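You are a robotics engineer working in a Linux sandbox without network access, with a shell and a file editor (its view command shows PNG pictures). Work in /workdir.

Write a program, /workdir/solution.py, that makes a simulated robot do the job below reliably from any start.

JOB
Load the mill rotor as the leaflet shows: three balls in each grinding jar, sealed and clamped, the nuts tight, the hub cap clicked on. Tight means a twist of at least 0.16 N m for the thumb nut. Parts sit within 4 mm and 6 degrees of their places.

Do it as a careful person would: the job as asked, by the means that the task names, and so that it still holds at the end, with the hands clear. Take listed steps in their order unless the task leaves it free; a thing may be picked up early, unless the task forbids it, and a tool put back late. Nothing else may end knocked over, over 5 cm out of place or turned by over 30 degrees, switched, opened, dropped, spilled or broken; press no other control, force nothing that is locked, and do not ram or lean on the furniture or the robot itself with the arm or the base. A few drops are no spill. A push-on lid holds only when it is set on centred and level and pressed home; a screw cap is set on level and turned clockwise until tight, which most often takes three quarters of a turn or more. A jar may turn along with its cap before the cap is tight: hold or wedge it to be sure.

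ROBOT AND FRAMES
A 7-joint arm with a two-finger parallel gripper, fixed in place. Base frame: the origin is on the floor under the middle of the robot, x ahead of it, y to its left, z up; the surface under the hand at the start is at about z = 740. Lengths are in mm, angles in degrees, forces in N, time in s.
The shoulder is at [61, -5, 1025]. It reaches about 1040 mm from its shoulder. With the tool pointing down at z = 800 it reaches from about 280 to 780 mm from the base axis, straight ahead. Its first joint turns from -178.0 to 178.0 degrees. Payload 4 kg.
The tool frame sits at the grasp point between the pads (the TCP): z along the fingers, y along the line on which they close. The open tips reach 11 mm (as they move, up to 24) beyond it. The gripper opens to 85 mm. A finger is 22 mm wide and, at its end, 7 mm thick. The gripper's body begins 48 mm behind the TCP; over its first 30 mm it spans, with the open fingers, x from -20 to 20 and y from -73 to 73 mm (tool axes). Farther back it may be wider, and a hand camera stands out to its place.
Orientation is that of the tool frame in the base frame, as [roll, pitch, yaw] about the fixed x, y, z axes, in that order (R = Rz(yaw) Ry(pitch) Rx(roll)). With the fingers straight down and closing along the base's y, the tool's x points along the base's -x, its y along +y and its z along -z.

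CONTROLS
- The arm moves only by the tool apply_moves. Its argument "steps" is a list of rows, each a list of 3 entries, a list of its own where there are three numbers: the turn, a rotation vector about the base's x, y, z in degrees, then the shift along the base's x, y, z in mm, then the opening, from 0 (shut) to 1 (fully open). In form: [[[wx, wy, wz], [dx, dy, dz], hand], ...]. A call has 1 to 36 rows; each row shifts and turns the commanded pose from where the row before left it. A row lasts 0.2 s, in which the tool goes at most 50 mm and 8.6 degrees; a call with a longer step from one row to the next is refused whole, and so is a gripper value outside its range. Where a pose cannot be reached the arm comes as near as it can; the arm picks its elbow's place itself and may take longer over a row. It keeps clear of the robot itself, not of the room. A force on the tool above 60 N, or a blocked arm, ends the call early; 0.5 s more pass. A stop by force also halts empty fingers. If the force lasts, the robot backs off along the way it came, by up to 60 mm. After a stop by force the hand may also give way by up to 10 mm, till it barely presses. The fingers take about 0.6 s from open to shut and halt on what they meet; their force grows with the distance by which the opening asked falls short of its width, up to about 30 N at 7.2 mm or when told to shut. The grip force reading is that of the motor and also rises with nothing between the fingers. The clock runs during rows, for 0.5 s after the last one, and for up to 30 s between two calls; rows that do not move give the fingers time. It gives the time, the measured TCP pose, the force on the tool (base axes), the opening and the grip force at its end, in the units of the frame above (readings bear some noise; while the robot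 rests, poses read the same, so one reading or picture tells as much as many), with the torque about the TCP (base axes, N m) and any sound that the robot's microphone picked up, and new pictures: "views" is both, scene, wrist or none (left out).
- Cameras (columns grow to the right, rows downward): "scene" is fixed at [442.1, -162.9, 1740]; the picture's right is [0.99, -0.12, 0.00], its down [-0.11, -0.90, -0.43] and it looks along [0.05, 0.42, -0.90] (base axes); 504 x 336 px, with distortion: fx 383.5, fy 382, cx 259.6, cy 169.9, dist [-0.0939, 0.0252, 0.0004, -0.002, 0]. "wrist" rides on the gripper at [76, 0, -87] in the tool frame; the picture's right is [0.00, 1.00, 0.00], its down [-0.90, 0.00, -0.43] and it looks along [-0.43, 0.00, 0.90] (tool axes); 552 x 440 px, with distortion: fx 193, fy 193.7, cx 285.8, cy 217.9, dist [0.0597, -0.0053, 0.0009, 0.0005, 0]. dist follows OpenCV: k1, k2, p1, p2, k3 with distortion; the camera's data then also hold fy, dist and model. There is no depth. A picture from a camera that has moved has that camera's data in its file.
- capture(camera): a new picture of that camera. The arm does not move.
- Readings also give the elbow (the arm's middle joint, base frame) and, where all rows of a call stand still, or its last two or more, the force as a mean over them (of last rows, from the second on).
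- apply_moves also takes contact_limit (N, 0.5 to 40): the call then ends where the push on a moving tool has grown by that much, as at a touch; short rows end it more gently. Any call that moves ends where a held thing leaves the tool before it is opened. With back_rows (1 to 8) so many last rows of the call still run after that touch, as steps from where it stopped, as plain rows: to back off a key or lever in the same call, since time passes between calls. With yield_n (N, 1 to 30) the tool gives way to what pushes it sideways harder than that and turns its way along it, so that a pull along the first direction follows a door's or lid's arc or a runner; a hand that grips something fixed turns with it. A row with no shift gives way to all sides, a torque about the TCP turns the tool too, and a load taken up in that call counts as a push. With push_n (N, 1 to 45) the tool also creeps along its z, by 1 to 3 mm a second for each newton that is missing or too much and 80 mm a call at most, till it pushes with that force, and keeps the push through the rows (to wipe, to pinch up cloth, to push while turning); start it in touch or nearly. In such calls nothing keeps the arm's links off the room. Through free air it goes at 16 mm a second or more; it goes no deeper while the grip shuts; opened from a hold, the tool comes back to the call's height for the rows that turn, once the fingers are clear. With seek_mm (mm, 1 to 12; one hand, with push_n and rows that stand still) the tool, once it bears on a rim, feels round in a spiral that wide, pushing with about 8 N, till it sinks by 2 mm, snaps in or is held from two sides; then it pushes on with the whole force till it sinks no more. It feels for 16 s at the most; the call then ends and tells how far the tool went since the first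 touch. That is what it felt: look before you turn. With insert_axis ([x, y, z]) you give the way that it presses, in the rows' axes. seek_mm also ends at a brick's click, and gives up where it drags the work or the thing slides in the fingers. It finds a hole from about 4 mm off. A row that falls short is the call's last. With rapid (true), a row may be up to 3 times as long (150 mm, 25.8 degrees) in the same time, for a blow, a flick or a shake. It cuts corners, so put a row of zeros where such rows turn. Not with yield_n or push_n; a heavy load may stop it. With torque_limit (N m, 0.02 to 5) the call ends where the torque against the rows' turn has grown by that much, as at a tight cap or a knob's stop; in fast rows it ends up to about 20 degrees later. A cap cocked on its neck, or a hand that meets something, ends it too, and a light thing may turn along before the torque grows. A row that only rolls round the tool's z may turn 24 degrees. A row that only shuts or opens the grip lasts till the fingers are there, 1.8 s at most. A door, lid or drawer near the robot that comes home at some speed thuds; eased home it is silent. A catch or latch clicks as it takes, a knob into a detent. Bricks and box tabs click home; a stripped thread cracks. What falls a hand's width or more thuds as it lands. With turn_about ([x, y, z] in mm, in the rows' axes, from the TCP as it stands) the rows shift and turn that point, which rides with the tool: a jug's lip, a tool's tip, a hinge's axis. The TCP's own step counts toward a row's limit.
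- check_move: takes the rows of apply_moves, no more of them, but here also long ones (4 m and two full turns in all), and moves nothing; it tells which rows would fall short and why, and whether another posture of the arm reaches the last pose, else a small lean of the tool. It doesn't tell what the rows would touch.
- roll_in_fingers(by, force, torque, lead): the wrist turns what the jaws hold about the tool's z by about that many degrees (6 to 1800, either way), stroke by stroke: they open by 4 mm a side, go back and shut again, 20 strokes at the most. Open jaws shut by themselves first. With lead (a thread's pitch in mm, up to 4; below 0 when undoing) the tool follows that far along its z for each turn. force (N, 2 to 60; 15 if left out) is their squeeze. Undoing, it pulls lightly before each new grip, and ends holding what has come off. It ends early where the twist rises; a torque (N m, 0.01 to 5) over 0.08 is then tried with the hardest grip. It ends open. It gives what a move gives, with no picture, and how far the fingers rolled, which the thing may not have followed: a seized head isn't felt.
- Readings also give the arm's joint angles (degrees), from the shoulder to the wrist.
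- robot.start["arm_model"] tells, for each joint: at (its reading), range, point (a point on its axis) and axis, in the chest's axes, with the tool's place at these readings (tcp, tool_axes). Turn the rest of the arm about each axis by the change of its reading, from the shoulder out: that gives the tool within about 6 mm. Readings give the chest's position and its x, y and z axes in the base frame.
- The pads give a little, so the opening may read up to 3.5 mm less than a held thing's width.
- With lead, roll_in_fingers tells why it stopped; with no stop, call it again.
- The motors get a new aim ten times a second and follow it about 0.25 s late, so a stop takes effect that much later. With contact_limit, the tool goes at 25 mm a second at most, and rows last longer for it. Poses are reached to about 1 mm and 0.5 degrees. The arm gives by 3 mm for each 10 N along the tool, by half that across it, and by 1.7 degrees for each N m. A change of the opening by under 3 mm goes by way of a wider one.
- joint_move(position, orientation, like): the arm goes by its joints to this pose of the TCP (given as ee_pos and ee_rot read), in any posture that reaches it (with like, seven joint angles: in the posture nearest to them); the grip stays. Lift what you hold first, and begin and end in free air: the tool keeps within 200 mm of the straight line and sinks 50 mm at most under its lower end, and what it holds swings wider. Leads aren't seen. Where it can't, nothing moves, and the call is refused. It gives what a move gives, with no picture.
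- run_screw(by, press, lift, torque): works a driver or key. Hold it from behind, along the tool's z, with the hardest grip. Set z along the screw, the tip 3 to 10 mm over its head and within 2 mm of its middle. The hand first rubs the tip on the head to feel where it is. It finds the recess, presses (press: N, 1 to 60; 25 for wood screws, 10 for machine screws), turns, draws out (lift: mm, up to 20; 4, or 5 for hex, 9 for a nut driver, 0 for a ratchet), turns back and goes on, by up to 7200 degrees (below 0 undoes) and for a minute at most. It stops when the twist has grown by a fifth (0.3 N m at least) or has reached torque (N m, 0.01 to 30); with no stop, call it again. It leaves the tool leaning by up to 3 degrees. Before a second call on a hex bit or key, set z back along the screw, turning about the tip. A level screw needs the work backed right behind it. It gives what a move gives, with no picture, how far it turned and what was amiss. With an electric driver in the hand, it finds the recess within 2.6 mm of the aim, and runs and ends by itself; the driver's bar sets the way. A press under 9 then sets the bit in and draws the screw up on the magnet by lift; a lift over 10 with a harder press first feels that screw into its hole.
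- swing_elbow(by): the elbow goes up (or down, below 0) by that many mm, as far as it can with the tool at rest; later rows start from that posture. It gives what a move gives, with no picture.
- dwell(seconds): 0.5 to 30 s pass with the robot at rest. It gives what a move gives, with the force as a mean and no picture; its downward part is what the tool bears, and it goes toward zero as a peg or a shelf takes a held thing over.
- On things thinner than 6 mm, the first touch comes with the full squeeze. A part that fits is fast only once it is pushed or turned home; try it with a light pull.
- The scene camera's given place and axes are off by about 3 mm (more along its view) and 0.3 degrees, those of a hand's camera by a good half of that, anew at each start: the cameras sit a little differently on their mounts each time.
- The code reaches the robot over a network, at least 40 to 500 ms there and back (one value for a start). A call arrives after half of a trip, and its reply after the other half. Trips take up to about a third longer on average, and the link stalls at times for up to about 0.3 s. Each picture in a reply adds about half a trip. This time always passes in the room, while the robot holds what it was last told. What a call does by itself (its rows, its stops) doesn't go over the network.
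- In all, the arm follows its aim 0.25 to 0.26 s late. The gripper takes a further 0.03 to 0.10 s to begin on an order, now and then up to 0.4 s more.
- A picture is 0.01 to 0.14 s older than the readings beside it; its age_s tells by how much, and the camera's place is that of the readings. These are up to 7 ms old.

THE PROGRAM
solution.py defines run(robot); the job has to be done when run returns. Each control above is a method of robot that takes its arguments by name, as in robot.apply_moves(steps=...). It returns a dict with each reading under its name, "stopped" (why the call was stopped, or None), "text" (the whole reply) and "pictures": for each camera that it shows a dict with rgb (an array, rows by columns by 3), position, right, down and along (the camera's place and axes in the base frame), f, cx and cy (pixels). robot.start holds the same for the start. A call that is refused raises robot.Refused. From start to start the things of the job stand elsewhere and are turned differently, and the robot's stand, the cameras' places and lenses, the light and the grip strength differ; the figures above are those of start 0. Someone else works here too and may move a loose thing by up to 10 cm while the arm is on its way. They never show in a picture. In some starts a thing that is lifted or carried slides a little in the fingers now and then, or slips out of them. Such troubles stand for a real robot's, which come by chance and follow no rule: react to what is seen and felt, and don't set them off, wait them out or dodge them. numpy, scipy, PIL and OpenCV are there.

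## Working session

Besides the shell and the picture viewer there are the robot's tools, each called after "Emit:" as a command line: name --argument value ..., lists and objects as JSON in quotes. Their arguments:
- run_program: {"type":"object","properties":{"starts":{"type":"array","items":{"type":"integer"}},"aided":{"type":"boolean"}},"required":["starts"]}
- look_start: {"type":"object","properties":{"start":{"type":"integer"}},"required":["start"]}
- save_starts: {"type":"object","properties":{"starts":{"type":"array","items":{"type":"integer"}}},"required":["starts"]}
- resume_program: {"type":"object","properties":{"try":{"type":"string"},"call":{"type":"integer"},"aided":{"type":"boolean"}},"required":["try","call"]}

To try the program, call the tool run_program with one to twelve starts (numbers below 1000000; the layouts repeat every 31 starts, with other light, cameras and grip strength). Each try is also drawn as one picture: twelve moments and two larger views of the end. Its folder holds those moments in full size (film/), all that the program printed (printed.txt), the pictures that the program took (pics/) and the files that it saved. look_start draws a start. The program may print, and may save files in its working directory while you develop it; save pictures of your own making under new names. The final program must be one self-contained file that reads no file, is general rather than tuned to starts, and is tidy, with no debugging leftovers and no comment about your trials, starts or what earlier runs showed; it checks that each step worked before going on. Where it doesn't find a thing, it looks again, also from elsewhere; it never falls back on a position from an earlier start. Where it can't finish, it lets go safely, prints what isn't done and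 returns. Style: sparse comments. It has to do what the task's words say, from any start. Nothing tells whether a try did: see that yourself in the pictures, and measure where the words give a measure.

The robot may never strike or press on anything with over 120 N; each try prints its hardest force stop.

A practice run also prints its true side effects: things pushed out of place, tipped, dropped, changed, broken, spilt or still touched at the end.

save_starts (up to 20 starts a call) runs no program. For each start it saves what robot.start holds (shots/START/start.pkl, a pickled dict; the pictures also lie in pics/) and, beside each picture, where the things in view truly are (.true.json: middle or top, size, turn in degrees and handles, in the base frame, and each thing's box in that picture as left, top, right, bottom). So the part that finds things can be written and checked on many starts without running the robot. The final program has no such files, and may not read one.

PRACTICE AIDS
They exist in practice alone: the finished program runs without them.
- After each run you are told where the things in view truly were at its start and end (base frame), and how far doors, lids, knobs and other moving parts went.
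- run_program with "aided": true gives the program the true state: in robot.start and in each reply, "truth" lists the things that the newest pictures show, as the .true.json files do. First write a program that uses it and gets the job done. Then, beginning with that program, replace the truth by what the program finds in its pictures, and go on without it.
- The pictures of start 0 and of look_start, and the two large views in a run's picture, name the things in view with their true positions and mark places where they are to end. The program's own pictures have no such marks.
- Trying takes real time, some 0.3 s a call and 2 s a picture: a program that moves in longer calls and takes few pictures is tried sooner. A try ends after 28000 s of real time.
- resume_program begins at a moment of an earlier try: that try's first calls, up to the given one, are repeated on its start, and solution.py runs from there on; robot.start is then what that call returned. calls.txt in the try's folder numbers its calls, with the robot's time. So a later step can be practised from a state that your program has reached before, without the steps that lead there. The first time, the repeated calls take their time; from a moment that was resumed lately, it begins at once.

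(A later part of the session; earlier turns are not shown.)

```bash
cd /workdir/dev; cat src/c_find.py
```

```text
# ---------------------------------------------------------------- finding things

class Grid:
    """A square of level cells."""

    def __init__(self, centre, half, cell):
        self.origin, self.cell = np.array(centre[:2]) - half, cell
        steps = np.arange(0, 2 * half + 1e-6, cell)
        self.xy = np.stack(np.meshgrid(*(o + steps for o in self.origin), indexing='ij'), -1)

    def points(self, height):
        return np.dstack([self.xy, np.full(self.xy.shape[:2], TABLE + height)])

    def read(self, image, points):
        index = np.clip(np.round((points[..., :2] - self.origin) / self.cell).astype(int), 0, len(image) - 1)
        return image[index[..., 0], index[..., 1]]

    def window(self, centre, half):
        low, high = (np.maximum((centre[:2] + d - self.origin) / self.cell, 0).astype(int) for d in (-half, half))
        return slice(low[0], high[0]), slice(low[1], high[1])

    def disc(self, radius):
        return cv2.getStructuringElement(cv2.MORPH_ELLIPSE, (2 * round(radius / self.cell) + 1,) * 2)

    def widened(self, mask, margin):
        return cv2.dilate(mask.astype(np.uint8), self.disc(margin)) > 0

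    def mosaic(self, views, tint, height):
        """A tint on a level plane, as the views' weighted mean, and the weight."""
        shares, weights = np.array([v.tint(tint, self.points(height)) for v in views]).swapaxes(0, 1)
        return (shares * weights).sum(0) / (weights.sum(0) + 1e-6), weights.sum(0)

    def open_table(self, views, height):
        """Cells through which some view shows the bare table."""
        found = [v.tint('table', self.points(height)) for v in views]
        return np.any([(share > .6) & (weight > 0) for share, weight in found], 0)

    def band_mean(self, image, shape, inner, outer):
        reach = round((outer + (BAR_HALF if shape.kind is BAR else 0)) / self.cell) + 1
        distance = shape.distance(Grid((0, 0), reach * self.cell, self.cell).xy)
        kernel = np.clip(np.minimum(distance - inner + self.cell * (inner == 0), outer - distance)
                         / self.cell + .5, 0, 1)
        return cv2.filter2D(image.astype(np.float32), -1, kernel / kernel.sum())

    def peaks(self, score, least, spacing, most):
        tops = np.argwhere((score >= cv2.dilate(score, self.disc(spacing))) & (score > least))
        return sorted(map(tuple, tops), key=lambda i: -score[i])[:most]


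def level_shifts(reach, step):
    return Grid((0, 0), reach, step).points(-TABLE).reshape(-1, 3)


def best_shift(views, outline, shifts):
    """The shift that lays an outline best on the edges in the views."""
    outlines = outline + np.pad(shifts, ((0, 0), (0, 4)))[:, None]
    return shifts[np.sum([v.edge_strength(outlines) for v in views], 0).argmax()]


def best_views(views, point):
    weights = [v.tint('table', point[None])[1][0] for v in views]
    return [views[k] for k in np.argsort(weights)[-4:] if weights[k] > .1 * max(weights)]


def fit_upright(part, views, reach=0, spread=(3, 3, .01)):
    """Fits a part that stands upright to the edges in the views; gives the share that fits."""
    def outline_of(x, view):
        return placed(part.kind.outline, x[:3], rot(UP * x[3]))

    x = np.array([*part.foot, part.yaw])
    for windows in ((3, 2), (1.5, 1.2, 1, 1)) if part.kind is BAR else ((2, 1.5, 1.2, 1, 1),):
        if reach:
            x[:3] += best_shift(views, outline_of(x, None), level_shifts(reach, .8))
        x, share = fit_edges(views, outline_of, x, [*spread, 5 if part.kind is BAR else .01], windows)
    part.foot, part.yaw = x[:3], x[3]
    return share


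def bar_outline_from(eye):
    """The edges of those faces of a bar that are turned towards an eye."""
    levels, rows = (0, BAR.height), []
    shown = [z for z in levels if (eye[2] - z) * (z - BAR.height / 2) > 0]
    for a, b in zip(BAR_CORNERS, np.roll(BAR_CORNERS, -1, 0)):
        facing = np.cross(b - a, eye - a)[2] < 0
        count = round(np.linalg.norm(b - a) / 3)
        rows += [segment(a + z * UP, b + z * UP, count) for z in (levels if facing else shown)]
    return np.vstack(rows + [circle(5.1, z, 0, y) for z in shown for y in (-BAR_HOLE, BAR_HOLE)])


def outline_from(part, eye):
    """The edges and flanks of a part that show from an eye, in the part's own frame."""
    kind, eye = part.kind, (eye - part.foot) @ part.axes
    if kind is BAR:
        return bar_outline_from(eye)
    rows = [circle(radius, z, count=40) for radius, *ends in kind.sections for z in ends]
    rows += [circle(radius, z, count=20) for radius, z in kind.bores]
    for (radius, bottom, top), side in product(kind.sections, (-1, 1)):
        angle = math.atan2(eye[1], eye[0]) + side * math.acos(radius / max(math.hypot(*eye[:2]), radius))
        flank = radius * way(math.degrees(angle))
        rows.append(segment(flank + (bottom + 1) * UP, flank + (top - 1) * UP, round(8 * (top - bottom) / kind.radius)))
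    rows = np.vstack(rows)
    rays = eye - rows[:, :3]
    probes = rows[:, :3] + np.geomspace(1, 40, 8)[:, None, None] * rays / np.linalg.norm(rays, axis=1, keepdims=True)
    off_axis, along = np.linalg.norm(probes[..., :2], axis=-1), probes[..., 2]
    return rows[~np.any([(off_axis < radius - .1) & (bottom < along) & (along < top)
                         for radius, bottom, top in kind.sections], (0, 1))]


def fit_attitude(part, views, windows):
    """Fits a part's place and axes to the edges in the views, and scores it."""
    outlines = {view: outline_from(part, view.eye) - np.r_[UP * part.kind.height / 2, np.zeros(4)] for view in views}
    axes, spread = part.axes, [4, 4, 4, 10, 10, 10] if part.kind is BAR else [4, 4, 1, 10, 10, .01]
    x, share = fit_edges(views, lambda x, view: placed(outlines[view], x[:3], axes @ rot(x[3:])),
                         [*part.middle, 0, 0, 0], spread, windows)
    return Part.centred(part.kind, x[:3], axes @ rot(x[3:]), share)


def dark_space(views, grid, witnesses=2):
    """How dark each cell looks, level by level, where so many views show it dark."""
    levels = []
    for height in np.arange(0, 130, grid.cell):
        shares, weights = np.array([v.tint('dark', grid.points(height)) for v in views]).swapaxes(0, 1)
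        mean = ((shares * weights).sum(0) + 1e-6) / (weights.sum(0) + 1e-6)
        levels.append(mean * np.sort(shares * (weights > 0), 0)[-witnesses] if witnesses else mean)
    return np.dstack(levels)


def dark_lines(dark, grid, allowed, most):
    """Rough guesses of bars: lines of their length through dark space."""
    cells = np.argwhere((dark > .5) & allowed[..., None])
    inside = [(0, y, 0) for y in (-51, -45, -30, -10, 10, 30, 45, 51)]
    outside = [(0, -66, 0), (0, 66, 0)] + [(x, y, z) for x, z in ((-20, 0), (20, 0), (0, -18), (0, 18)) for y in (-42, 42)]
    attitudes = [Part(BAR, 0 * UP, yaw, pitch=pitch).axes for yaw in range(0, 180, 6) for pitch in range(-56, 57, 8)]
    scores = np.array([[ndimage.map_coordinates(dark, (cells[:, None] + probes @ axes.T / grid.cell).T, order=0).mean(0)
                        for probes in (inside, outside)] for axes in attitudes])
    scores = scores[:, 0] - scores[:, 1] - cells[:, 2] * grid.cell / 800
    middles, best, guesses = cells * grid.cell + [*grid.origin, TABLE], scores.max(0), []
    while len(guesses) < most and best.max(initial=0) > .25:
        i = best.argmax()
        guesses.append(Part.centred(BAR, middles[i], attitudes[scores[:, i].argmax()], best[i]))
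        best[(guesses[-1].distance(middles) < 16) & (abs(middles[:, 2] - middles[i, 2]) < 10)] = 0
    return guesses


def fill_darkness(bar, views):
    """Moves and turns a bar, by ever smaller trials, until its edges lie in the dark in all the views."""
    edges = np.array(list(product((-10.5, 10.5), np.linspace(-53, 53, 9), (-5.5, 5.5))))
    middle, axes, chance = bar.middle, bar.axes, np.random.default_rng(0)
    for scale in np.geomspace(1, .04, 16):
        steps = chance.normal(size=(400, 6)) * scale * [6, 6, 10, 12, 60, 6] * chance.integers(2, size=(400, 6))
        middles, turned = middle + steps[:, :3], axes @ rot(steps[:, 3:])
        points = middles[:, None] + edges @ turned.swapaxes(1, 2)
        shares, weights = np.array([v.tint('dark', points) for v in views]).swapaxes(0, 1)
        best = ((shares * (weights > 0)).sum((0, 2)) / np.maximum((weights > 0).sum((0, 2)), 60)).argmax()
        middle, axes = middles[best], turned[best]
    return Part.centred(BAR, middle, axes)


def find_bars_anyhow(views, dark, grid, allowed, most):
    """Bars in whatever attitude and at whatever height, the likeliest first."""
    found = []
    for guess in dark_lines(dark, grid, allowed, most):
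        good = best_views(views, guess.middle)
        if good:
            rough = fill_darkness(guess, views)
            best = fit_attitude(rough, good, (2, 1.5, 1.2, 1))
            log('bar', guess.middle, round(guess.yaw), round(guess.pitch), round(guess.score, 2), *[f'{p.middle.round()} {p.score:.2f}/{p.yaw:.0f}/{wrap(p.lean, 180):.0f}/{p.pitch:.0f}/{p.ground[2]:.0f}' for p in (rough, best)])  #DBG
            lean, pitch = wrap(best.lean, 180), best.pitch
            found.append(Part.resting(BAR, at_height(best.middle, max(best.ground[2] - TABLE, 0)), best.yaw,
                                      lean * (abs(lean) > 10), pitch * (abs(pitch) > 3)))
            found[-1].score = best.score * float(ramp(best.ground[2] - TABLE, -8, -3))
    return distinct(found)


def find_anyhow(views, kind, spot, reach):
    """The round part, in whatever attitude, that best explains the edges near a spot on its rest."""
    def slid(spot, yaw, lean, reach, step):
        part, shifts = Part.resting(kind, spot, yaw, lean), np.pad(level_shifts(reach, step), ((0, 0), (0, 4)))
        strength = sum(v.edge_strength(placed(outline_from(part, v.eye), part.foot, part.axes)[::2] + shifts[:, None],
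                                       .8 * step * v.picture['f'] / np.linalg.norm(v.eye - spot)) for v in views)
        return Part(kind, part.foot + shifts[strength.argmax(), :3], yaw, strength.max(), lean)

    views, step = best_views(views, spot + UP * kind.radius), 1 + kind.radius / 12
    if not views:
        return Part(kind, spot)
    guesses, fits = [], []
    for lean, count in ((0, 1), (25, 12), (50, 18), (90, 30), (130, 18), (155, 12), (180, 1)):
        turned = [slid(spot, yaw, lean, reach, step) for yaw in np.arange(0, 360, 360 / count)]
        guesses += sorted(turned, key=lambda p: -p.score)[:1 + count // 6]
    for guess in guesses:
        under = at_height(guess.middle, spot[2] - TABLE)
        part = max((slid(under, guess.yaw + turn, guess.lean, 2 * step, step / 3) for turn in (0, -4, 4)),
                   key=lambda p: p.score)
        part = fit_attitude(fit_attitude(part, views, (3, 2.5, 2)), views, (2, 1.5, 1.2, 1))
        part.score *= float(ramp(abs(part.ground[2] - spot[2]), 6, 2))
        part.score *= 1 if abs(wrap(part.lean, 90)) < 12 or kind is RING else .85
        if kind is JAR and part.lean < 12:  # its flank mirrors the table, but its rim is plain to see
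            part.score = max(part.score, .6 * fit_upright(Part(kind, at_height(part.middle, spot[2] - TABLE)), views))
        fits.append(part)
    log('anyhow', kind.name, spot, *[f'{p.score:.2f}/{p.lean:.0f}/{p.yaw:.0f}' for p in sorted(fits, key=lambda p: -p.score)[:6]])  #DBG
    best = max(fits, key=lambda p: p.score)
    yaw, lean = (best.yaw + 180, 180 - best.lean) if kind is RING and best.lean > 90 else (best.yaw, best.lean)
    square = 5 if kind is RING else 12
    lean = 0. if lean < square else 180. if lean > 180 - square else lean
    part = Part.resting(kind, at_height(best.middle, spot[2] - TABLE), yaw, lean)
    part.score = best.score
    return part


def ball_likeness(view, centres):
    """A ball is a grey disc with a glint in it and something else all round it."""
    rays = view.eye - centres
    rays /= np.linalg.norm(rays, axis=1, keepdims=True)
    side = np.cross(rays, view.axes[:, 0])
    side /= np.linalg.norm(side, axis=1, keepdims=True)
    frames = np.stack([side, np.cross(rays, side), rays], 1)
    rings = np.stack([circle(r, 0, count=16)[:, :3] for r in (1, 2.5, 4, 6, 11)])
    colours = sample(view.colours, view.project(centres[:, None, None] + rings @ frames[:, None]))
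    core, body, around = colours[:, :3], colours[:, 3], colours[:, 4]
    glint = ramp(core[..., 2].max((1, 2)) - body[..., 2].max(1), .04, .28)
    grey = TINTS['grey'](*np.moveaxis(body[..., :3], -1, 0)).mean(1)
    contrast = ramp(np.linalg.norm((body - around) * [1, 0, .6, 0], axis=-1), .05, .16).mean(1)
    return glint * grey ** 2 * contrast


def find_balls(views, grid, rest, allowed):
    """Balls that rest at a height, the likeliest first."""
    def likeness(centres):
        weights = np.sqrt([view.tint('grey', centres)[1] for view in views])
        total = np.zeros(len(centres))
        for view, weight in zip(views, weights):
            if weight.any():
                total[weight > 0] += weight[weight > 0] * ball_likeness(view, centres[weight > 0])
        return total / (weights.sum(0) + .15)

    height, found = rest + BALL.radius, []
    cells = allowed & (grid.mosaic(views, 'grey', height)[0] + grid.mosaic(views, 'white', height)[0] > .4)
    score = np.zeros(cells.shape, np.float32)
    if cells.any():
        score[cells] = likeness(grid.points(height)[cells])
    for i in grid.peaks(score, .06, BALL.radius, 20):
        centres = Grid(grid.xy[i], 3, .5).points(height).reshape(-1, 3)
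        fine = likeness(centres)
        found.append(Part(BALL, centres[fine >= .8 * fine.max()].mean(0) - BALL.radius * UP, 0, fine.max()))
    return distinct(found)


def balls_in(view, jar):
    """Seen from above, each ball in a jar is a bright spot with a dark ring all round it."""
    grid = Grid(jar.foot, 14, .5)
    centres = grid.points(jar.foot[2] - TABLE + 11)[:, :, None]
    core, ring = (sample(view.colours, view.project(centres + circle(r, 0)[:, :3]))[..., 2] for r in (1, 5.5))
    spots = (core.mean(-1) - ring.max(-1)) * (jar.distance(grid.xy) < 13.5)
    log('spots', [round(float(spots[i]), 2) for i in grid.peaks(spots, .02, 10, 5)])  #DBG
    return len(grid.peaks(spots, .22, 10, 3))


def ring_is_cocked(view, foot):
    """A ring that has not gone down shows red over the jar's mouth or well outside it."""
    shares = [view.tint('red', foot + circle(radius, z)[:, :3]) for radius, z in ((19, 11), (32, 2.5))]
    return sum((share * (weight > 0)).mean() for share, weight in shares) > .1


def find_parts(views, grid, kind, rest, allowed=True, reach=0):
    """Parts of a kind that stand upright at a height, the likeliest first."""
    if kind is BALL:
        return find_balls(views, grid, rest, allowed)
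    mosaics = {key: grid.mosaic(views, key[0], rest + key[1]) for key in {look[:2] for look in kind.looks}}
    yaws = np.arange(0, 180, 6.) if kind is BAR else [0.]
    scores = np.ones((len(yaws), *grid.xy.shape[:2]), np.float32)
    for score, yaw in zip(scores, yaws):
        shape = Part(kind, (0, 0, 0), yaw)
        for tint, height, inner, outer, wanted in kind.looks:
            share, weight = mosaics[tint, height]
            seen = grid.band_mean(weight > 0, shape, inner, outer)
            mean = grid.band_mean(share, shape, inner, outer) / np.maximum(seen, .4)
            score *= (mean if wanted else 1 - mean) * (seen > .3)
    best, found = scores.max(0) * allowed, []
    for i in grid.peaks(best, .15, kind.radius, 40):
        part = Part(kind, at_height(grid.xy[i], rest), yaws[scores[:, i[0], i[1]].argmax()])
        good = best_views(views, part.foot + UP * kind.height)
        if good:
            share = fit_upright(part, good, reach)
            part.score = share * math.sqrt(best[i])
            part.dbg = (round(share, 2), round(float(best[i]), 2), len(good))  #DBG
            found.append(part)
    return distinct(found)


def distinct(parts):
    kept = []
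    for part in sorted(parts, key=lambda p: -p.score):
        if all(p.distance(part.middle) > .7 * (p.kind.radius + part.kind.radius) for p in kept):
            kept.append(part)
    return kept


def spot_rotor(views):
    """The middle of the largest yellow disc, roughly, or None."""
    grid = Grid(SHOULDER + [450, 0, 0], 700, 5)
    yellow = np.max([share * (weight > 0) for share, weight in
                     (v.tint('yellow', grid.points(DISC_TOP)) for v in views)], 0)
    shape = Part(NUT, (0, 0, 0))
    score = grid.band_mean(yellow, shape, 0, ROTOR_RADIUS) - grid.band_mean(yellow, shape, 110, 130)
    tops = grid.peaks(score, .2, ROTOR_RADIUS, 1)
    return at_height(grid.xy[tops[0]], 0) if tops else None


def table_colour(views, centre):
    """The logarithm of the table's colour: the bluer half of what surrounds the rotor."""
    points = np.vstack([circle(r, 0)[:, :3] for r in range(125, 230, 5)]) + centre
    log = np.log(np.vstack([sample(v.rgb, v.project(points))[v.sees(points)] for v in views]) + 6)
    blue = log[:, 2] - log[:, 0]
    return np.median(log[blue > np.median(blue)], 0)


def rotor_yaw(views, centre):
    """The direction in which the two sockets break the disc's yellow."""
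    band = np.vstack([circle(29.5, 36, x) for x in (-STATION, STATION)])[:, :3]
    yaws = np.arange(0, 180, 1.)
    points = np.array([band @ rot(UP * yaw).T + centre for yaw in yaws])
    shares, weights = np.array([v.tint('yellow', points) for v in views]).swapaxes(0, 1)
    yellow = (shares * weights).sum((0, 2)) / (weights.sum((0, 2)) + 1e-6)
    return yaws[ndimage.gaussian_filter1d(yellow, 2, mode='wrap').argmin()]


def find_leaflet(views, centre):
    """The direction from the rotor square to the leaflet's foot, and that foot's distance."""
    grid = Grid(centre, 360, 2)
    table, white = grid.mosaic(views, 'table', 0)[0], grid.mosaic(views, 'white', 0)[0]
    best = (-1, 0, 0)
    depths = np.arange(104, 260, 2.)
    for angle in azimuth(centre) + np.arange(-110, 110, 1.):
        line = centre + depths[:, None, None] * way(angle) + np.linspace(-180, 180, 60)[:, None] * way(angle + 90)
        step = 3 * way(angle)
        score = (grid.read(table, line - step) * grid.read(white, line + step) * grid.read(white, line + 12 * step))
        best = max(best, (score.mean(1).max(), angle, depths[score.mean(1).argmax()]))
    return best[1:] if best[0] > .15 else None


def find_trays(views, grid, allowed):
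    """The cells under the light trays that balls and rings are laid out on."""
    def beyond(xy, size, yaw):
        return (abs(xy @ rot(UP * yaw)[:2, :2]) - np.divide(size, 2)).max(-1)

    light = np.minimum(grid.mosaic(views, 'pale', TRAY_TOP)[0] + grid.mosaic(views, 'white', TRAY_TOP)[0]
                       + grid.mosaic(views, 'red', HOLDER_TOP)[0], 1).astype(np.float32)
    trays, offsets = np.zeros(light.shape, bool), Grid((0, 0), 46 * grid.cell, grid.cell).xy
    for size in TRAY_SIZES:
        free, matches = allowed & ~grid.widened(trays, 20), []
        for yaw in range(0, 180, 2):
            inside, widened = (ramp(beyond(offsets, size, yaw) - margin, 1, -1) for margin in (0, 8))
            score = free * cv2.filter2D(light, -1, inside / inside.sum() - (widened - inside) / (widened - inside).sum())
            matches.append((score.max(), yaw, score.argmax()))
        score, yaw, cell = max(matches)
        log('tray', size, round(float(score), 2), yaw, grid.xy.reshape(-1, 2)[cell])  #DBG
        if score > .4:
            trays |= beyond(grid.xy - grid.xy.reshape(-1, 2)[cell], size, yaw) < 1
    return trays


def leaflet_heights(grid, centre, leaflet, bare, table):
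    """Leaflets lean back from the first one's line or from behind it, wherever the table does not go on."""
    direction, foot = leaflet
    depth, across = ((grid.xy - centre[:2]) @ way(direction + a)[:2] for a in (0, -90))
    columns = np.round((across - across.min()) / grid.cell).astype(int)
    heights, count = np.zeros(bare.shape, np.float32), columns.max() + 1
    for line in foot + np.arange(0, 70, 6):
        strip = (depth > line + 2) & (depth < line + 30)
        shut = np.bincount(columns[strip], ~bare[strip], count) >= .6 * np.bincount(columns[strip], None, count)
        shut[:columns[table].min() + 8] = False
        behind = ndimage.binary_opening(shut, iterations=15, border_value=1)[columns] & (depth > line - 2)
        heights[behind] = np.maximum(heights, np.minimum((depth - line + 4) * math.sqrt(3), 275))[behind]
    return heights


def hull(mask):
    filled = np.zeros(mask.shape, np.uint8)
    cv2.fillConvexPoly(filled, cv2.convexHull(cv2.findNonZero(mask.astype(np.uint8))), 1)
    return filled > 0


def opened(mask, disc):
    return cv2.morphologyEx(mask.astype(np.uint8), cv2.MORPH_OPEN, disc) > 0


class Bench:
    """What a set of views shows: the loose parts, and the heights of all that stands around them.
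    Given the first such survey, it also looks for parts that have fallen since."""

    def __init__(self, views, rotor, leaflet, wanted, doubted, dropped=(), fitted=(), first=None):
        self.views, centre = views, rotor.centre
        grid = self.grid = Grid(centre, 520, 2)
        from_rotor = np.linalg.norm(grid.xy - centre[:2], axis=-1)
        bare = grid.open_table(views, 0)
        labels = ndimage.label(opened(bare, grid.disc(6)))[0]
        table = self.table = hull(labels == np.bincount(labels[labels > 0]).argmax())
        self.heights = leaflet_heights(grid, centre, leaflet, bare, table)
        behind = self.heights > 0
        covered = table & ~bare & ~behind & (from_rotor > ROTOR_RADIUS + 4)
        near = (grid.widened(table, 6) & ~behind & (from_rotor > ROTOR_RADIUS - 10)
                & (np.linalg.norm(grid.xy - SHOULDER[:2], axis=-1) < FARTHEST + WRIST_TO_TCP))
        self.trays = find_trays(views, grid, near)
        on_tray = grid.widened(self.trays, 2)
        on_disc = np.all([np.linalg.norm(grid.xy - rotor.point(at, 0)[:2], axis=-1) > 36 for at in STATIONS], 0)
        on_disc &= (from_rotor < ROTOR_RADIUS) & (from_rotor > 20) & (first is not None)
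        self.rests = {0: near, TRAY_TOP: on_tray & near, HOLDER_TOP: on_tray & near, DISC_TOP: on_disc}

        def keep(kind, found):
            for part in found:
                part.score *= .6 ** sum(p.kind is kind and apart(p.middle, part.middle) < 12
                                        and abs(p.ground[2] - part.ground[2]) < 4 for p in doubted)
            others = [p for p in self.parts if p.kind is not kind]
            self.dbg = {**getattr(self, 'dbg', {}), kind.name: distinct(found)}  #DBG
            self.parts = others + [p for p in distinct(found)
                                   if p.score > .2 and p in distinct(others + [p])][:wanted[kind.name]]

        self.parts = []
        for kind in (kind for kind in KINDS if wanted[kind.name]):
            keep(kind, [part for rest, where in self.rests.items() if where.any() and (rest != HOLDER_TOP or kind is RING)
                        for part in find_parts(views, grid, kind, rest, where)])
        for kind in (kind for kind in KINDS if first and kind.bores and wanted[kind.name]):
            keep(kind, self.reconsider(kind, wanted[kind.name], first, near | on_disc, kind.name in dropped))
        if first and wanted[BAR.name]:
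            keep(BAR, self.reconsider_bars(wanted[BAR.name], first, near | (from_rotor < ROTOR_RADIUS), fitted))

        self.as_found = [Part(p.kind, p.foot, p.yaw, p.score) for p in self.parts]
        for part in self.parts:
            covered &= part.distance(grid.xy) > part.kind.radius + 5
        covered = opened(covered & ~on_tray, grid.disc(4))
        for height in range(8, 57, 8):
            self.heights[covered] = np.maximum(self.heights[covered], height)
            covered &= ~grid.open_table(views, height)
        self.heights[self.trays] = np.maximum(self.heights[self.trays], TRAY_TOP)

    def rests_at(self, point):
        """The heights of what a part may be resting on there."""
        return [rest for rest, where in self.rests.items() if self.grid.read(where, point)] or [0]

    def find_fallen(self, views, kind, spot, reach):
        if kind is BAR:
            grid = Grid(spot, 100, 4)
            near = np.linalg.norm(grid.xy - spot[:2], axis=-1) < reach
            return (find_bars_anyhow(views, dark_space(views, grid), grid, near, 3) + [Part(BAR, spot)])[0]
        found = [find_anyhow(views, kind, at_height(spot, rest), reach) for rest in self.rests_at(spot)]
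        return max(found, key=lambda part: part.score)

    def reconsider_bars(self, count, first, allowed, fitted):
        """The loose bars, in any attitude wherever it has got darker since the first survey."""
        found = [part for part in self.parts if part.kind is BAR]
        if sum(part.score > .6 for part in found) >= count:
            return found
        grid = Grid(self.grid.origin + 520, 440, 4)
        fixed = np.all([old.distance(grid.xy) > old.kind.radius + 12 for old in first.as_found], 0)
        gain = np.maximum(dark_space(self.views, grid) - fixed[..., None] * dark_space(first.views, grid, 0), 0)
        return found + [part for part in find_bars_anyhow(self.views, gain, grid, self.grid.read(allowed, grid.xy), 6)
                        if all(np.linalg.norm(part.middle - other.middle) > 8 for other in fitted + found
                               if other in fitted or other.score > .6)]

    def reconsider(self, kind, count, first, allowed, dropped):
        """The parts of a round kind, in any attitude wherever things have changed since the first survey."""
        def filled(views):
            heights = (min(1.5 * kind.radius, 2 * kind.height), kind.height)
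            tint = {NUT.name: 'brass', CAP.name: 'blue', RING.name: 'red'}.get(kind.name)
            if tint:
                return np.array([grid.mosaic(views, tint, height)[0] for height in heights])
            mosaics = [(grid.mosaic(views, 'table', height), grid.mosaic(views, 'yellow', height)) for height in heights]
            return np.array([(1 - table - yellow) * (weight > 0) for (table, weight), (yellow, _) in mosaics])

        def weighed(part, least):
            part.score *= max(float(ramp(grid.read(fresh, part.middle), .05, .2)), least)
            part.score *= 1 if dropped or not part.lean else .7
            return part

        grid, found = self.grid, []
        unchanged = {part: old for part, old in product(self.parts, first.as_found) if part.is_still(old)}
        fixed = np.all([old.distance(grid.xy) > old.kind.radius + 8
                        for old in first.as_found if old not in unchanged.values()], 0)
        inner, outer = (.7, 1.05) if kind is RING else (0, .7)
        fresh = np.max([grid.band_mean(gain, Part(kind, 0 * UP), inner * kind.radius, outer * kind.radius)
                        for gain in filled(self.views) - fixed * filled(first.views)], 0) * allowed
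        for part in (p for p in self.parts if p.kind is kind):
            if part not in unchanged:
                other = weighed(self.find_fallen(self.views, kind, part.foot, 8), 0)
                part = other if other.lean and other.score > .42 else weighed(part, .6 if dropped else .9)
            found.append(part)
        searched = [part for part in self.parts + found if part.score > .4 or part in unchanged]
        for _ in range(5):
            untried = fresh * np.all([p.distance(grid.xy) > p.kind.radius + .6 * kind.radius for p in searched], 0)
            if sum(part.score > .4 or part in unchanged for part in distinct(found)) >= count or untried.max() < .1:
                break
            spot = at_height(grid.xy[np.unravel_index(untried.argmax(), fresh.shape)], 0)
            log('fresh', kind.name, spot, untried.max())  #DBG
            found.append(weighed(self.find_fallen(self.views, kind, spot, .8 * kind.radius), 0))
            searched += [found[-1], Part(BALL, spot)]
        return found
```

```bash
cd /workdir/dev; cat src/d_arm.py src/e_plan.py
```

```text
# ---------------------------------------------------------------- the arm

class Trouble(Exception):
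    """A step did not work."""


class Lost(Trouble):
    """Something is not where it was thought to be."""


class Short(Lost):
    """The arm has not got as far as it was told."""


class Arm:
    def __init__(self, robot):
        self.robot, self.table, self.sounds, self.owed = robot, None, [], np.zeros((2, 3))
        self.read(robot.start)
        self.opening = self.gap
        self.aim = self.measured()
        picture = robot.start['pictures']['wrist']
        camera = np.array([picture['right'], picture['down'], picture['along']]).T
        self.mount = np.r_[(picture['position'] - self.tcp) @ self.axes,
                           Rotation.from_matrix(self.axes.T @ camera).as_rotvec(degrees=True)]

    def read(self, reply):
        self.reply, self.tcp, self.gap = reply, np.array(reply['ee_pos'], float), reply['finger_gap']
        self.sounds += re.findall(r'[a-z]+', str(reply.get('heard') or ''))
        self.force, self.torque = np.array(reply['ft_force']), np.array(reply['ft_torque'])
        self.axes = Rotation.from_euler('xyz', reply['ee_rot'], degrees=True).as_matrix()

    def measured(self):
        return Pose.of(self.tcp, self.axes, azimuth(self.tcp) + self.reply['joint angles'][6])

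    def row(self, shift=(0, 0, 0), turn=np.eye(3)):
        """Rows count in tenths, so what one of them rounds off goes into the next."""
        wish = np.array([Rotation.from_matrix(turn).as_rotvec(degrees=True), shift]) + self.owed
        self.owed = wish - wish.round(1)
        return [*wish.round(1).tolist(), float(np.clip(self.opening / FULL_GAP, 0, 1))]

    def send(self, rows, views='none', **limits):
        """Runs rows of any number; tells why they were stopped, if they were."""
        for i in range(0, len(rows), 36):
            try:
                self.read(self.robot.apply_moves(steps=rows[i:i + 36], views=views if i + 36 >= len(rows) else 'none',
                                                 **limits))
            except self.robot.Refused as refusal:
                self.aim = self.measured()
                raise Trouble(f'a move was refused: {refusal}')
            log_call(self, len(rows[i:i + 36]), limits)  #DBG
            if self.reply['stopped']:
                break
            if 'out of reach' in self.reply['text']:
                self.aim = self.measured()
                raise Short('the arm does not reach its aim')
        return self.reply['stopped']

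    def follow(self, poses, pace=45., swing=8.4, still=0, views='none', **limits):
        """Goes through poses; tells whether one of the limits ended the move."""
        path = [self.aim]
        for goal in poses:
            start = path[-1]
            count = math.ceil(max(np.linalg.norm(goal.tcp - start.tcp) / pace, start.turn_to(goal) / swing) - 1e-6)
            path += [start.towards(goal, (i + 1) / count) for i in range(count)]
        legs = list(zip(path, path[1:]))
        rows = [self.row(b.tcp - a.tcp, b.axes @ a.axes.T) for a, b in legs]
        rows += [self.row()] * (still if views == 'none' else 2)
        stopped = self.send(rows or [self.row()], views, **limits)
        self.aim = path[-1]
        if stopped and legs:
            self.aim = min((a.towards(b, share) for a, b in legs for share in np.linspace(0, 1, 21)),
                           key=lambda p: np.linalg.norm(p.tcp - self.tcp) + 30 * np.linalg.norm(p.axes - self.axes))
        if stopped and (not limits or 'left the tool' in stopped):
            self.aim = self.measured()
            raise Trouble(stopped)
        return bool(stopped)

    def set_joints(self, joints):
        """Goes to a posture by the joints; tells whether it could."""
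        place, axes = SHOULDER, np.eye(3)
        for spin, bend, length in zip(np.multiply(joints[:6:2], [1, -1, -1]), joints[1::2], LINKS):
            axes = axes @ rot(UP * spin) @ rot([0, bend, 0])
            place = place + length * axes[:, 2]
        angles = Rotation.from_matrix(axes @ rot(UP * (180 - joints[6]))).as_euler('xyz', degrees=True)
        try:
            self.read(self.robot.joint_move(position=place.tolist(), orientation=angles.tolist(), like=joints))
        except self.robot.Refused as refusal:  #DBG
            log('REFUSED', refusal)  #DBG
            return False  #DBG
        except self.robot.Refused:
            return False
        log_call(self, 0, 'joint')  #DBG
        self.aim = self.measured()
        return True

    def twisted(self):
        _, _, upper_arm, _, forearm, wrist, _ = self.reply['joint angles']
        return abs(upper_arm) > 55 or abs(forearm) > 80 or wrist < 0

    def draw_in(self):
        """Lifts the hand and draws it in, with the arm in its plain posture: elbow up, wrist bent down."""
        side = azimuth(self.tcp)
        high = Pose(SHOULDER + 400 * way(side) + 65 * UP, self.aim.heading, 0)
        with suppress(Short):
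            self.follow([self.aim.at_level(high.tcp[2]).within_reach(), high])
        if not self.set_joints([side, 12, 0, 85, 0, 83, 0]):
            self.set_joints([*self.reply['joint angles'][:5], 10, 0])
            for wrist in (10, 83):
                self.set_joints([side, 12, 0, 85, 0, wrist, 0])

    def home_in(self, steps, tolerance):
        """Sinks in steps, each of which works off the miss so far; joints that keep moving don't stick."""
        for step in steps:
            miss = (self.aim.tcp - self.tcp) * [1, 1, 0]
            turn = self.aim.heading - self.measured().heading
            turn *= abs(turn) > .7
            if np.linalg.norm(miss) < tolerance and not turn:
                return
            self.aim = self.aim.shifted(-UP * step)
            if (np.linalg.norm(miss) > 12 or abs(turn) > 6
                    or self.send([self.row(.9 * miss - UP * step, rot(UP * turn))])):
                self.aim = self.measured()
                raise Trouble('the hand does not get to its aim')

    def lower(self, level, force, pace=1.5):
        """Goes straight down to a level; tells whether it met something."""
        return self.follow([self.aim.at_level(level)], pace, contact_limit=force)

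    def rise(self, height, pace):
        """Goes up by so much, or as far as it can."""
        with suppress(Short):
            self.follow([self.aim.shifted(UP * height).within_reach()], pace)

    def set_opening(self, opening, still=1):
        self.opening = opening
        self.follow([], still=still)

    def view(self):
        """The hand camera's picture that came with the last move."""
        view = View(self.reply['pictures']['wrist'], self.tcp, self.axes, self.gap, self.mount)
        return view.balance(self.table)


# ---------------------------------------------------------------- planning

@lru_cache(256)
def hand_points(gap, shut=None):
    """Points on the hand's surface, in its own frame."""
    points = []
    for box in hand_boxes(gap, shut):
        spacing = 5 if box[5] > -40 else 10
        ticks = [np.linspace(a, b, math.ceil((b - a) / spacing) + 1) for a, b in zip(box[::2], box[1::2])]
        block = np.stack(np.meshgrid(*ticks, indexing='ij'), -1)
        inside = np.zeros(block.shape[:3], bool)
        inside[1:-1, 1:-1, :-1] = True
        points.append(block[~inside])
    return np.vstack(points)


class Grasp(namedtuple('Grasp', 'width low spare tilt along skew')):
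    """Fingers round an upright part: their lowest corner is low above its foot, along from its middle.
    A bar that is taken askew swings into line as they close."""

    def pose(self, foot, heading):
        axes, lean = Pose(foot, heading, self.tilt).axes, math.sin(math.radians(self.tilt))
        tip = foot + self.along * way(heading - self.skew) + UP * (self.low + (11 - 9 * abs(lean)) * abs(lean))
        return Pose(tip + 9 * lean * axes[:, 0] - tip_depth(self.width) * axes[:, 2], heading, self.tilt)

    def points(self):
        """All that needs room, in the hand's frame."""
        points = hand_points(self.width + self.spare, self.width)
        for skew in np.linspace(0, self.skew, 4)[:3 if self.skew else 0]:
            pose = self._replace(skew=skew).pose(0 * UP, skew)
            points = np.vstack([points, (Part(BAR, 6 * UP, 90).shell() - pose.tcp) @ pose.axes])
        return points


class Obstacles:
    """A map of heights, widened by several margins, and poses that have given trouble."""
    MARGINS = {12: 0., 8: .4, 6: 1., 4: 2.5, 2: 6., 0: 15.}

    def __init__(self, grid, heights, shunned):
        self.grid, self.shunned = grid, shunned
        self.maps = {m: cv2.dilate(heights, grid.disc(m)) for m in self.MARGINS}

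    def risk(self, pose, points):
        """A cost that grows as the hand comes near to things, and is infinite where it touches."""
        world = pose.tcp + points @ pose.axes.T
        heights = world[:, 2] - TABLE
        slack = (heights - heights.min()) / 3
        for margin, cost in self.MARGINS.items():
            if (heights - np.minimum(slack, margin) > self.grid.read(self.maps[margin], world)).all():
                return cost + 4 * sum(apart(p.tcp, pose.tcp) < 30 and abs(p.heading - pose.heading) < 25
                                      and abs(p.tilt - pose.tilt) < 12 for p in self.shunned)
        return math.inf

    def clear_level(self, pose, points):
        """The lowest level of the TCP at which the points pass over everything."""
        world = pose.tcp + points @ pose.axes.T
        return pose.tcp[2] + (TABLE + self.grid.read(self.maps[12], world) - world[:, 2]).max()

    def above(self, pose, points, rise):
        return pose.at_level(max(pose.tcp[2] + rise, self.clear_level(pose, points) + 10)).within_reach()

    def route(self, start, goal, points):
        """Up, across and down again, no higher than need be."""
        count = math.ceil(max(apart(start.tcp, goal.tcp) / 10, start.turn_to(goal) / 5, 1))
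        level, across = max(min(start.tcp[2], TABLE + 220), goal.tcp[2]), []
        for _ in range(3):
            across = [start.towards(goal, i / count).at_level(level).within_reach() for i in range(count + 1)]
            level = max(level, *(self.clear_level(p, points) + (20 if count > 8 else 10) for p in across))
        return [p.at_level(level) for p in across[:-1:8] + across[-1:]] + [goal]


Plan = namedtuple('Plan', 'cost part goal grasp pick put')


def grasps_of(kind, rough):
    """Ways to hold a kind of part, each with its cost, the cheapest first. Rough ones only serve to fetch it."""
    places, skews, found = {0: 0}, [0], []
    if kind is BAR:
        places, skews = {along: abs(along) / 8 for along in range(-45, 31, 15)}, range(-30, 31, 10) if rough else [0]
    elif kind is BALL or rough and kind.radius < 15:
        places = {0: 0, -6: 4, 6: 4}
    for (rank, (width, low)), tilt, along, skew, (spare, cost) in product(
            enumerate(kind.grips), range(0, 65 if rough else 41, 8), places, skews, ((14, 0), (8, 2))):
        lean, slope, slant = math.sin(math.radians(tilt)), math.tan(math.radians(tilt)), math.radians(abs(skew))
        spare += round(width / math.cos(slant) - width + (22 + 10 * slope) * math.tan(slant))
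        if low + (11 - 9 * lean) * lean < kind.height - 2.5 and (kind is BAR or not along or tilt < 20):
            found.append((cost + 2 * rank + tilt / 12 + (tilt / 25) ** 2 + places[along] + abs(skew) / 5,
                          Grasp(width, low, spare, tilt, along, skew)))
    return sorted(found)


def headings_for(part, skew=0, step=5):
    """Headings from which the fingers fit round a part."""
    middle = azimuth(part.foot)
    if part.kind is BAR:
        return [middle + wrap(part.yaw + side + skew - middle) for side in (90, -90)]
    return middle + step * np.arange(-(140 // step), 140 // step + 1)


def best_pose(options, points, obstacles, heading):
    """The cheapest of several costs and poses, with the turn from a heading, the strain and the risk added."""
    best = (math.inf, None)
    for cost, pose in sorted(((c + abs(p.heading - heading) / 70, p) for c, p in options), key=lambda option: option[0]):
        if cost < best[0] and pose.reachable(4) and pose.shifted(40 * UP).reachable():
            cost += max(pose.strain, pose.at_level(TABLE + 180).within_reach().strain) + obstacles.risk(pose, points)
            best = min(best, (cost, pose), key=lambda b: b[0])
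    return best


def turning_range(grasp, foot):
    """The headings between which a grasp can turn a nut."""
    middle = azimuth(foot)
    span = 0
    while span < MOST_ROLL - 6 and all(grasp.pose(foot, middle + side * (span + 6)).reachable(6) for side in (-1, 1)):
        span += 6
    return middle - span, middle + span


def plan_move(part, around, goal, beside, heading, rough=False):
    """The cheapest plan to bring a part to a goal; without any, the cost is infinite."""
    best = Plan(math.inf, part, goal, None, None, None)
    for cost, grasp in grasps_of(part.kind, rough):
        if cost >= best.cost:
            break
        picks = [(0, grasp.pose(part.foot, h)) for h in headings_for(part, grasp.skew)]
        pick_cost, pick = best_pose(picks, grasp.points(), around, heading)
        if cost + pick_cost < best.cost:
            square = grasp._replace(skew=0)
            puts = [(0, square.pose(goal.foot, h)) for h in headings_for(goal)]
            if part.kind is NUT and not rough:
                last, first = turning_range(grasp, goal.foot)
                puts = [(600 / (first - last), grasp.pose(goal.foot, first))] if first - last > 60 else []
            put_cost, put = best_pose(puts, square.points(), beside, pick.heading)
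            best = min(best, Plan(cost + pick_cost + put_cost, part, goal, grasp, pick, put), key=lambda p: p.cost)
    return best


def laid_down(shell, width, put):
    """A pose moved so that the held shell is over the spot at nought and as low as the hand allows, and how high that is."""
    shell = shell @ put.axes.T
    drop = max(shell[:, 2].min() - (hand_points(width) @ put.axes[2]).min() + 2.5, 0)
    return put.shifted(-np.r_[shell.mean(0)[:2], shell[:, 2].min() - drop - .1]), drop


def swings_of(kind, lean):
    """Ways to take a part that leans towards the hand's heading across its axis, and to swing it about the
    fingers' line until it is upright or on its side: cost, grasp, the pose over a spot at nought, the lean there."""
    part, (radius, bottom, top) = Part.resting(kind, 0 * UP, 0, lean), kind.sections[0]
    line = part.foot + np.arange(bottom + .5, top)[:, None] * part.axes[:, 2]
    tilts, tip = range(-35, 61, 5), tip_depth(2 * radius)
    for tilt, new_tilt in product(tilts, tilts):
        left, options = wrap(lean + tilt - new_tilt), []
        if abs(left) > 32 and abs(abs(left) - 90) > 3:
            continue
        cost = (abs(left) / 4 if abs(left) < 45 else 20) + (tilt / 40) ** 2 + (new_tilt / 40) ** 2
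        for depth, along in product(range(4, 21, 4), range(-12, 13, 4)):
            grasp = Grasp(2 * radius, max(line[:, 2].mean() - depth, 2), 0, tilt, along, 0)
            pose = grasp.pose(0 * UP, 0)
            x, _, z = ((line - pose.tcp) @ pose.axes).T
            held = ((abs(x) < 10) & (tip - 28 < z) & (z < tip - 2.5)).sum()
            if held > 3:
                put, drop = laid_down((part.shell() - pose.tcp) @ pose.axes, 2 * radius, Pose(0 * UP, 0, new_tilt))
                options.append((cost + 30 / held + drop / 2 + depth / 20, grasp, put, left))
        yield from sorted(options, key=lambda option: option[0])[:2]


def rightings_of_round(part):
    """Ways to right a part: cost, grasp, the poses to take it in, and the pose, yaw and lean over a spot at nought."""
    def picks(grasp, headings):
        return [grasp.pose(ground, middle + wrap(heading - middle)) for heading in headings]

    kind, ground, middle = part.kind, part.ground, azimuth(part.foot)
    sides = [(part.lean, [part.yaw]), (-part.lean, [part.yaw + 180])] if part.lean < 180 else [(180, range(0, 360, 10))]
    for lean, headings in sides:
        for cost, grasp, put, left in swings_of(kind, lean):
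            yield cost, grasp, picks(grasp, headings), put, 0, left
    for tilt, side in product(range(0, 41, 10), (90, -90)) if abs(part.lean - 90) < 15 else ():
        grasp = Grasp(kind.height, max(kind.radius - 14, 2), 0, tilt, 0, 0)
        yield 30 + tilt / 10, grasp, picks(grasp, [part.yaw + side]), grasp.pose(0 * UP, 0), -side, 90


def rightings_of_bar(part):
    """The same for a bar. Held by its faces, it is banked until it falls over, or else only fetched."""
    for lean, side, tilt, along in product((0, 90, -90), (90, -90), range(-32, 57, 8), range(-45, 46, 15)):
        level = Part.resting(BAR, 0 * UP, 0, lean)
        grasp = Grasp(BAR.height, 12, 0, tilt, along, 0) if lean else Grasp(2 * BAR.radius, 2, 0, tilt, along, 0)
        pose, turn = grasp.pose(0 * UP, side), part.axes @ level.axes.T
        pick = Pose.of(part.middle + turn @ (pose.tcp - level.middle), turn @ pose.axes, azimuth(part.foot))
        shell = (level.shell() - pose.tcp) @ pose.axes
        if abs(pick.bank) < 55 and -35 < pick.tilt < 62 and shell[:, 2].min() > -44:
            for extra, bank, left in ((0, 45, 0), (0, -45, 0), (12, 0, 90)) if lean else ((0, 0, 0),):
                put, drop = laid_down(shell, grasp.width, Pose(0 * UP, 0, tilt, bank))
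                cost = extra + abs(along) / 8 + (abs(tilt) + abs(pick.tilt) + abs(pick.bank)) / 20 + drop / 2
                yield cost, grasp, [pick], put, 90, left


def plan_righting(part, around, spots, heading):
    """The cheapest plan to set a tumbled part on one of the spots, upright or at least easier to turn."""
    ways = sorted((rightings_of_bar if part.kind is BAR else rightings_of_round)(part), key=lambda way: way[0])
    best = Plan(math.inf, part, None, None, None, None)
    for (cost, grasp, picks, put, turn, left), (spare, extra) in product(ways, ((14, 0), (7, 2))):
        if cost >= best.cost:
            break
        grasp = grasp._replace(spare=spare)
        pick_cost, pick = best_pose([(cost + extra, pose) for pose in picks], grasp.points(), around, heading)
        for spot in spots if pick_cost < best.cost else ():
            puts = [(0, Pose(spot.foot + rot(UP * h) @ put.tcp, h, *put[2:])) for h in headings_for(spot, step=15)]
            if abs(left) > 45:  # on its side, a part is easiest to turn if its axis lies across the arm's way
                puts = [(6 * abs(way(pose.heading + turn) @ way(azimuth(spot.foot))), pose) for _, pose in puts]
            put_cost, pose = best_pose(puts, grasp.points(), around, pick.heading)
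            if pick_cost + put_cost < best.cost:
                goal = Part.resting(part.kind, spot.foot, pose.heading + turn, left)
                best = Plan(pick_cost + put_cost, part, goal, grasp, pick, pose)
    return best
```

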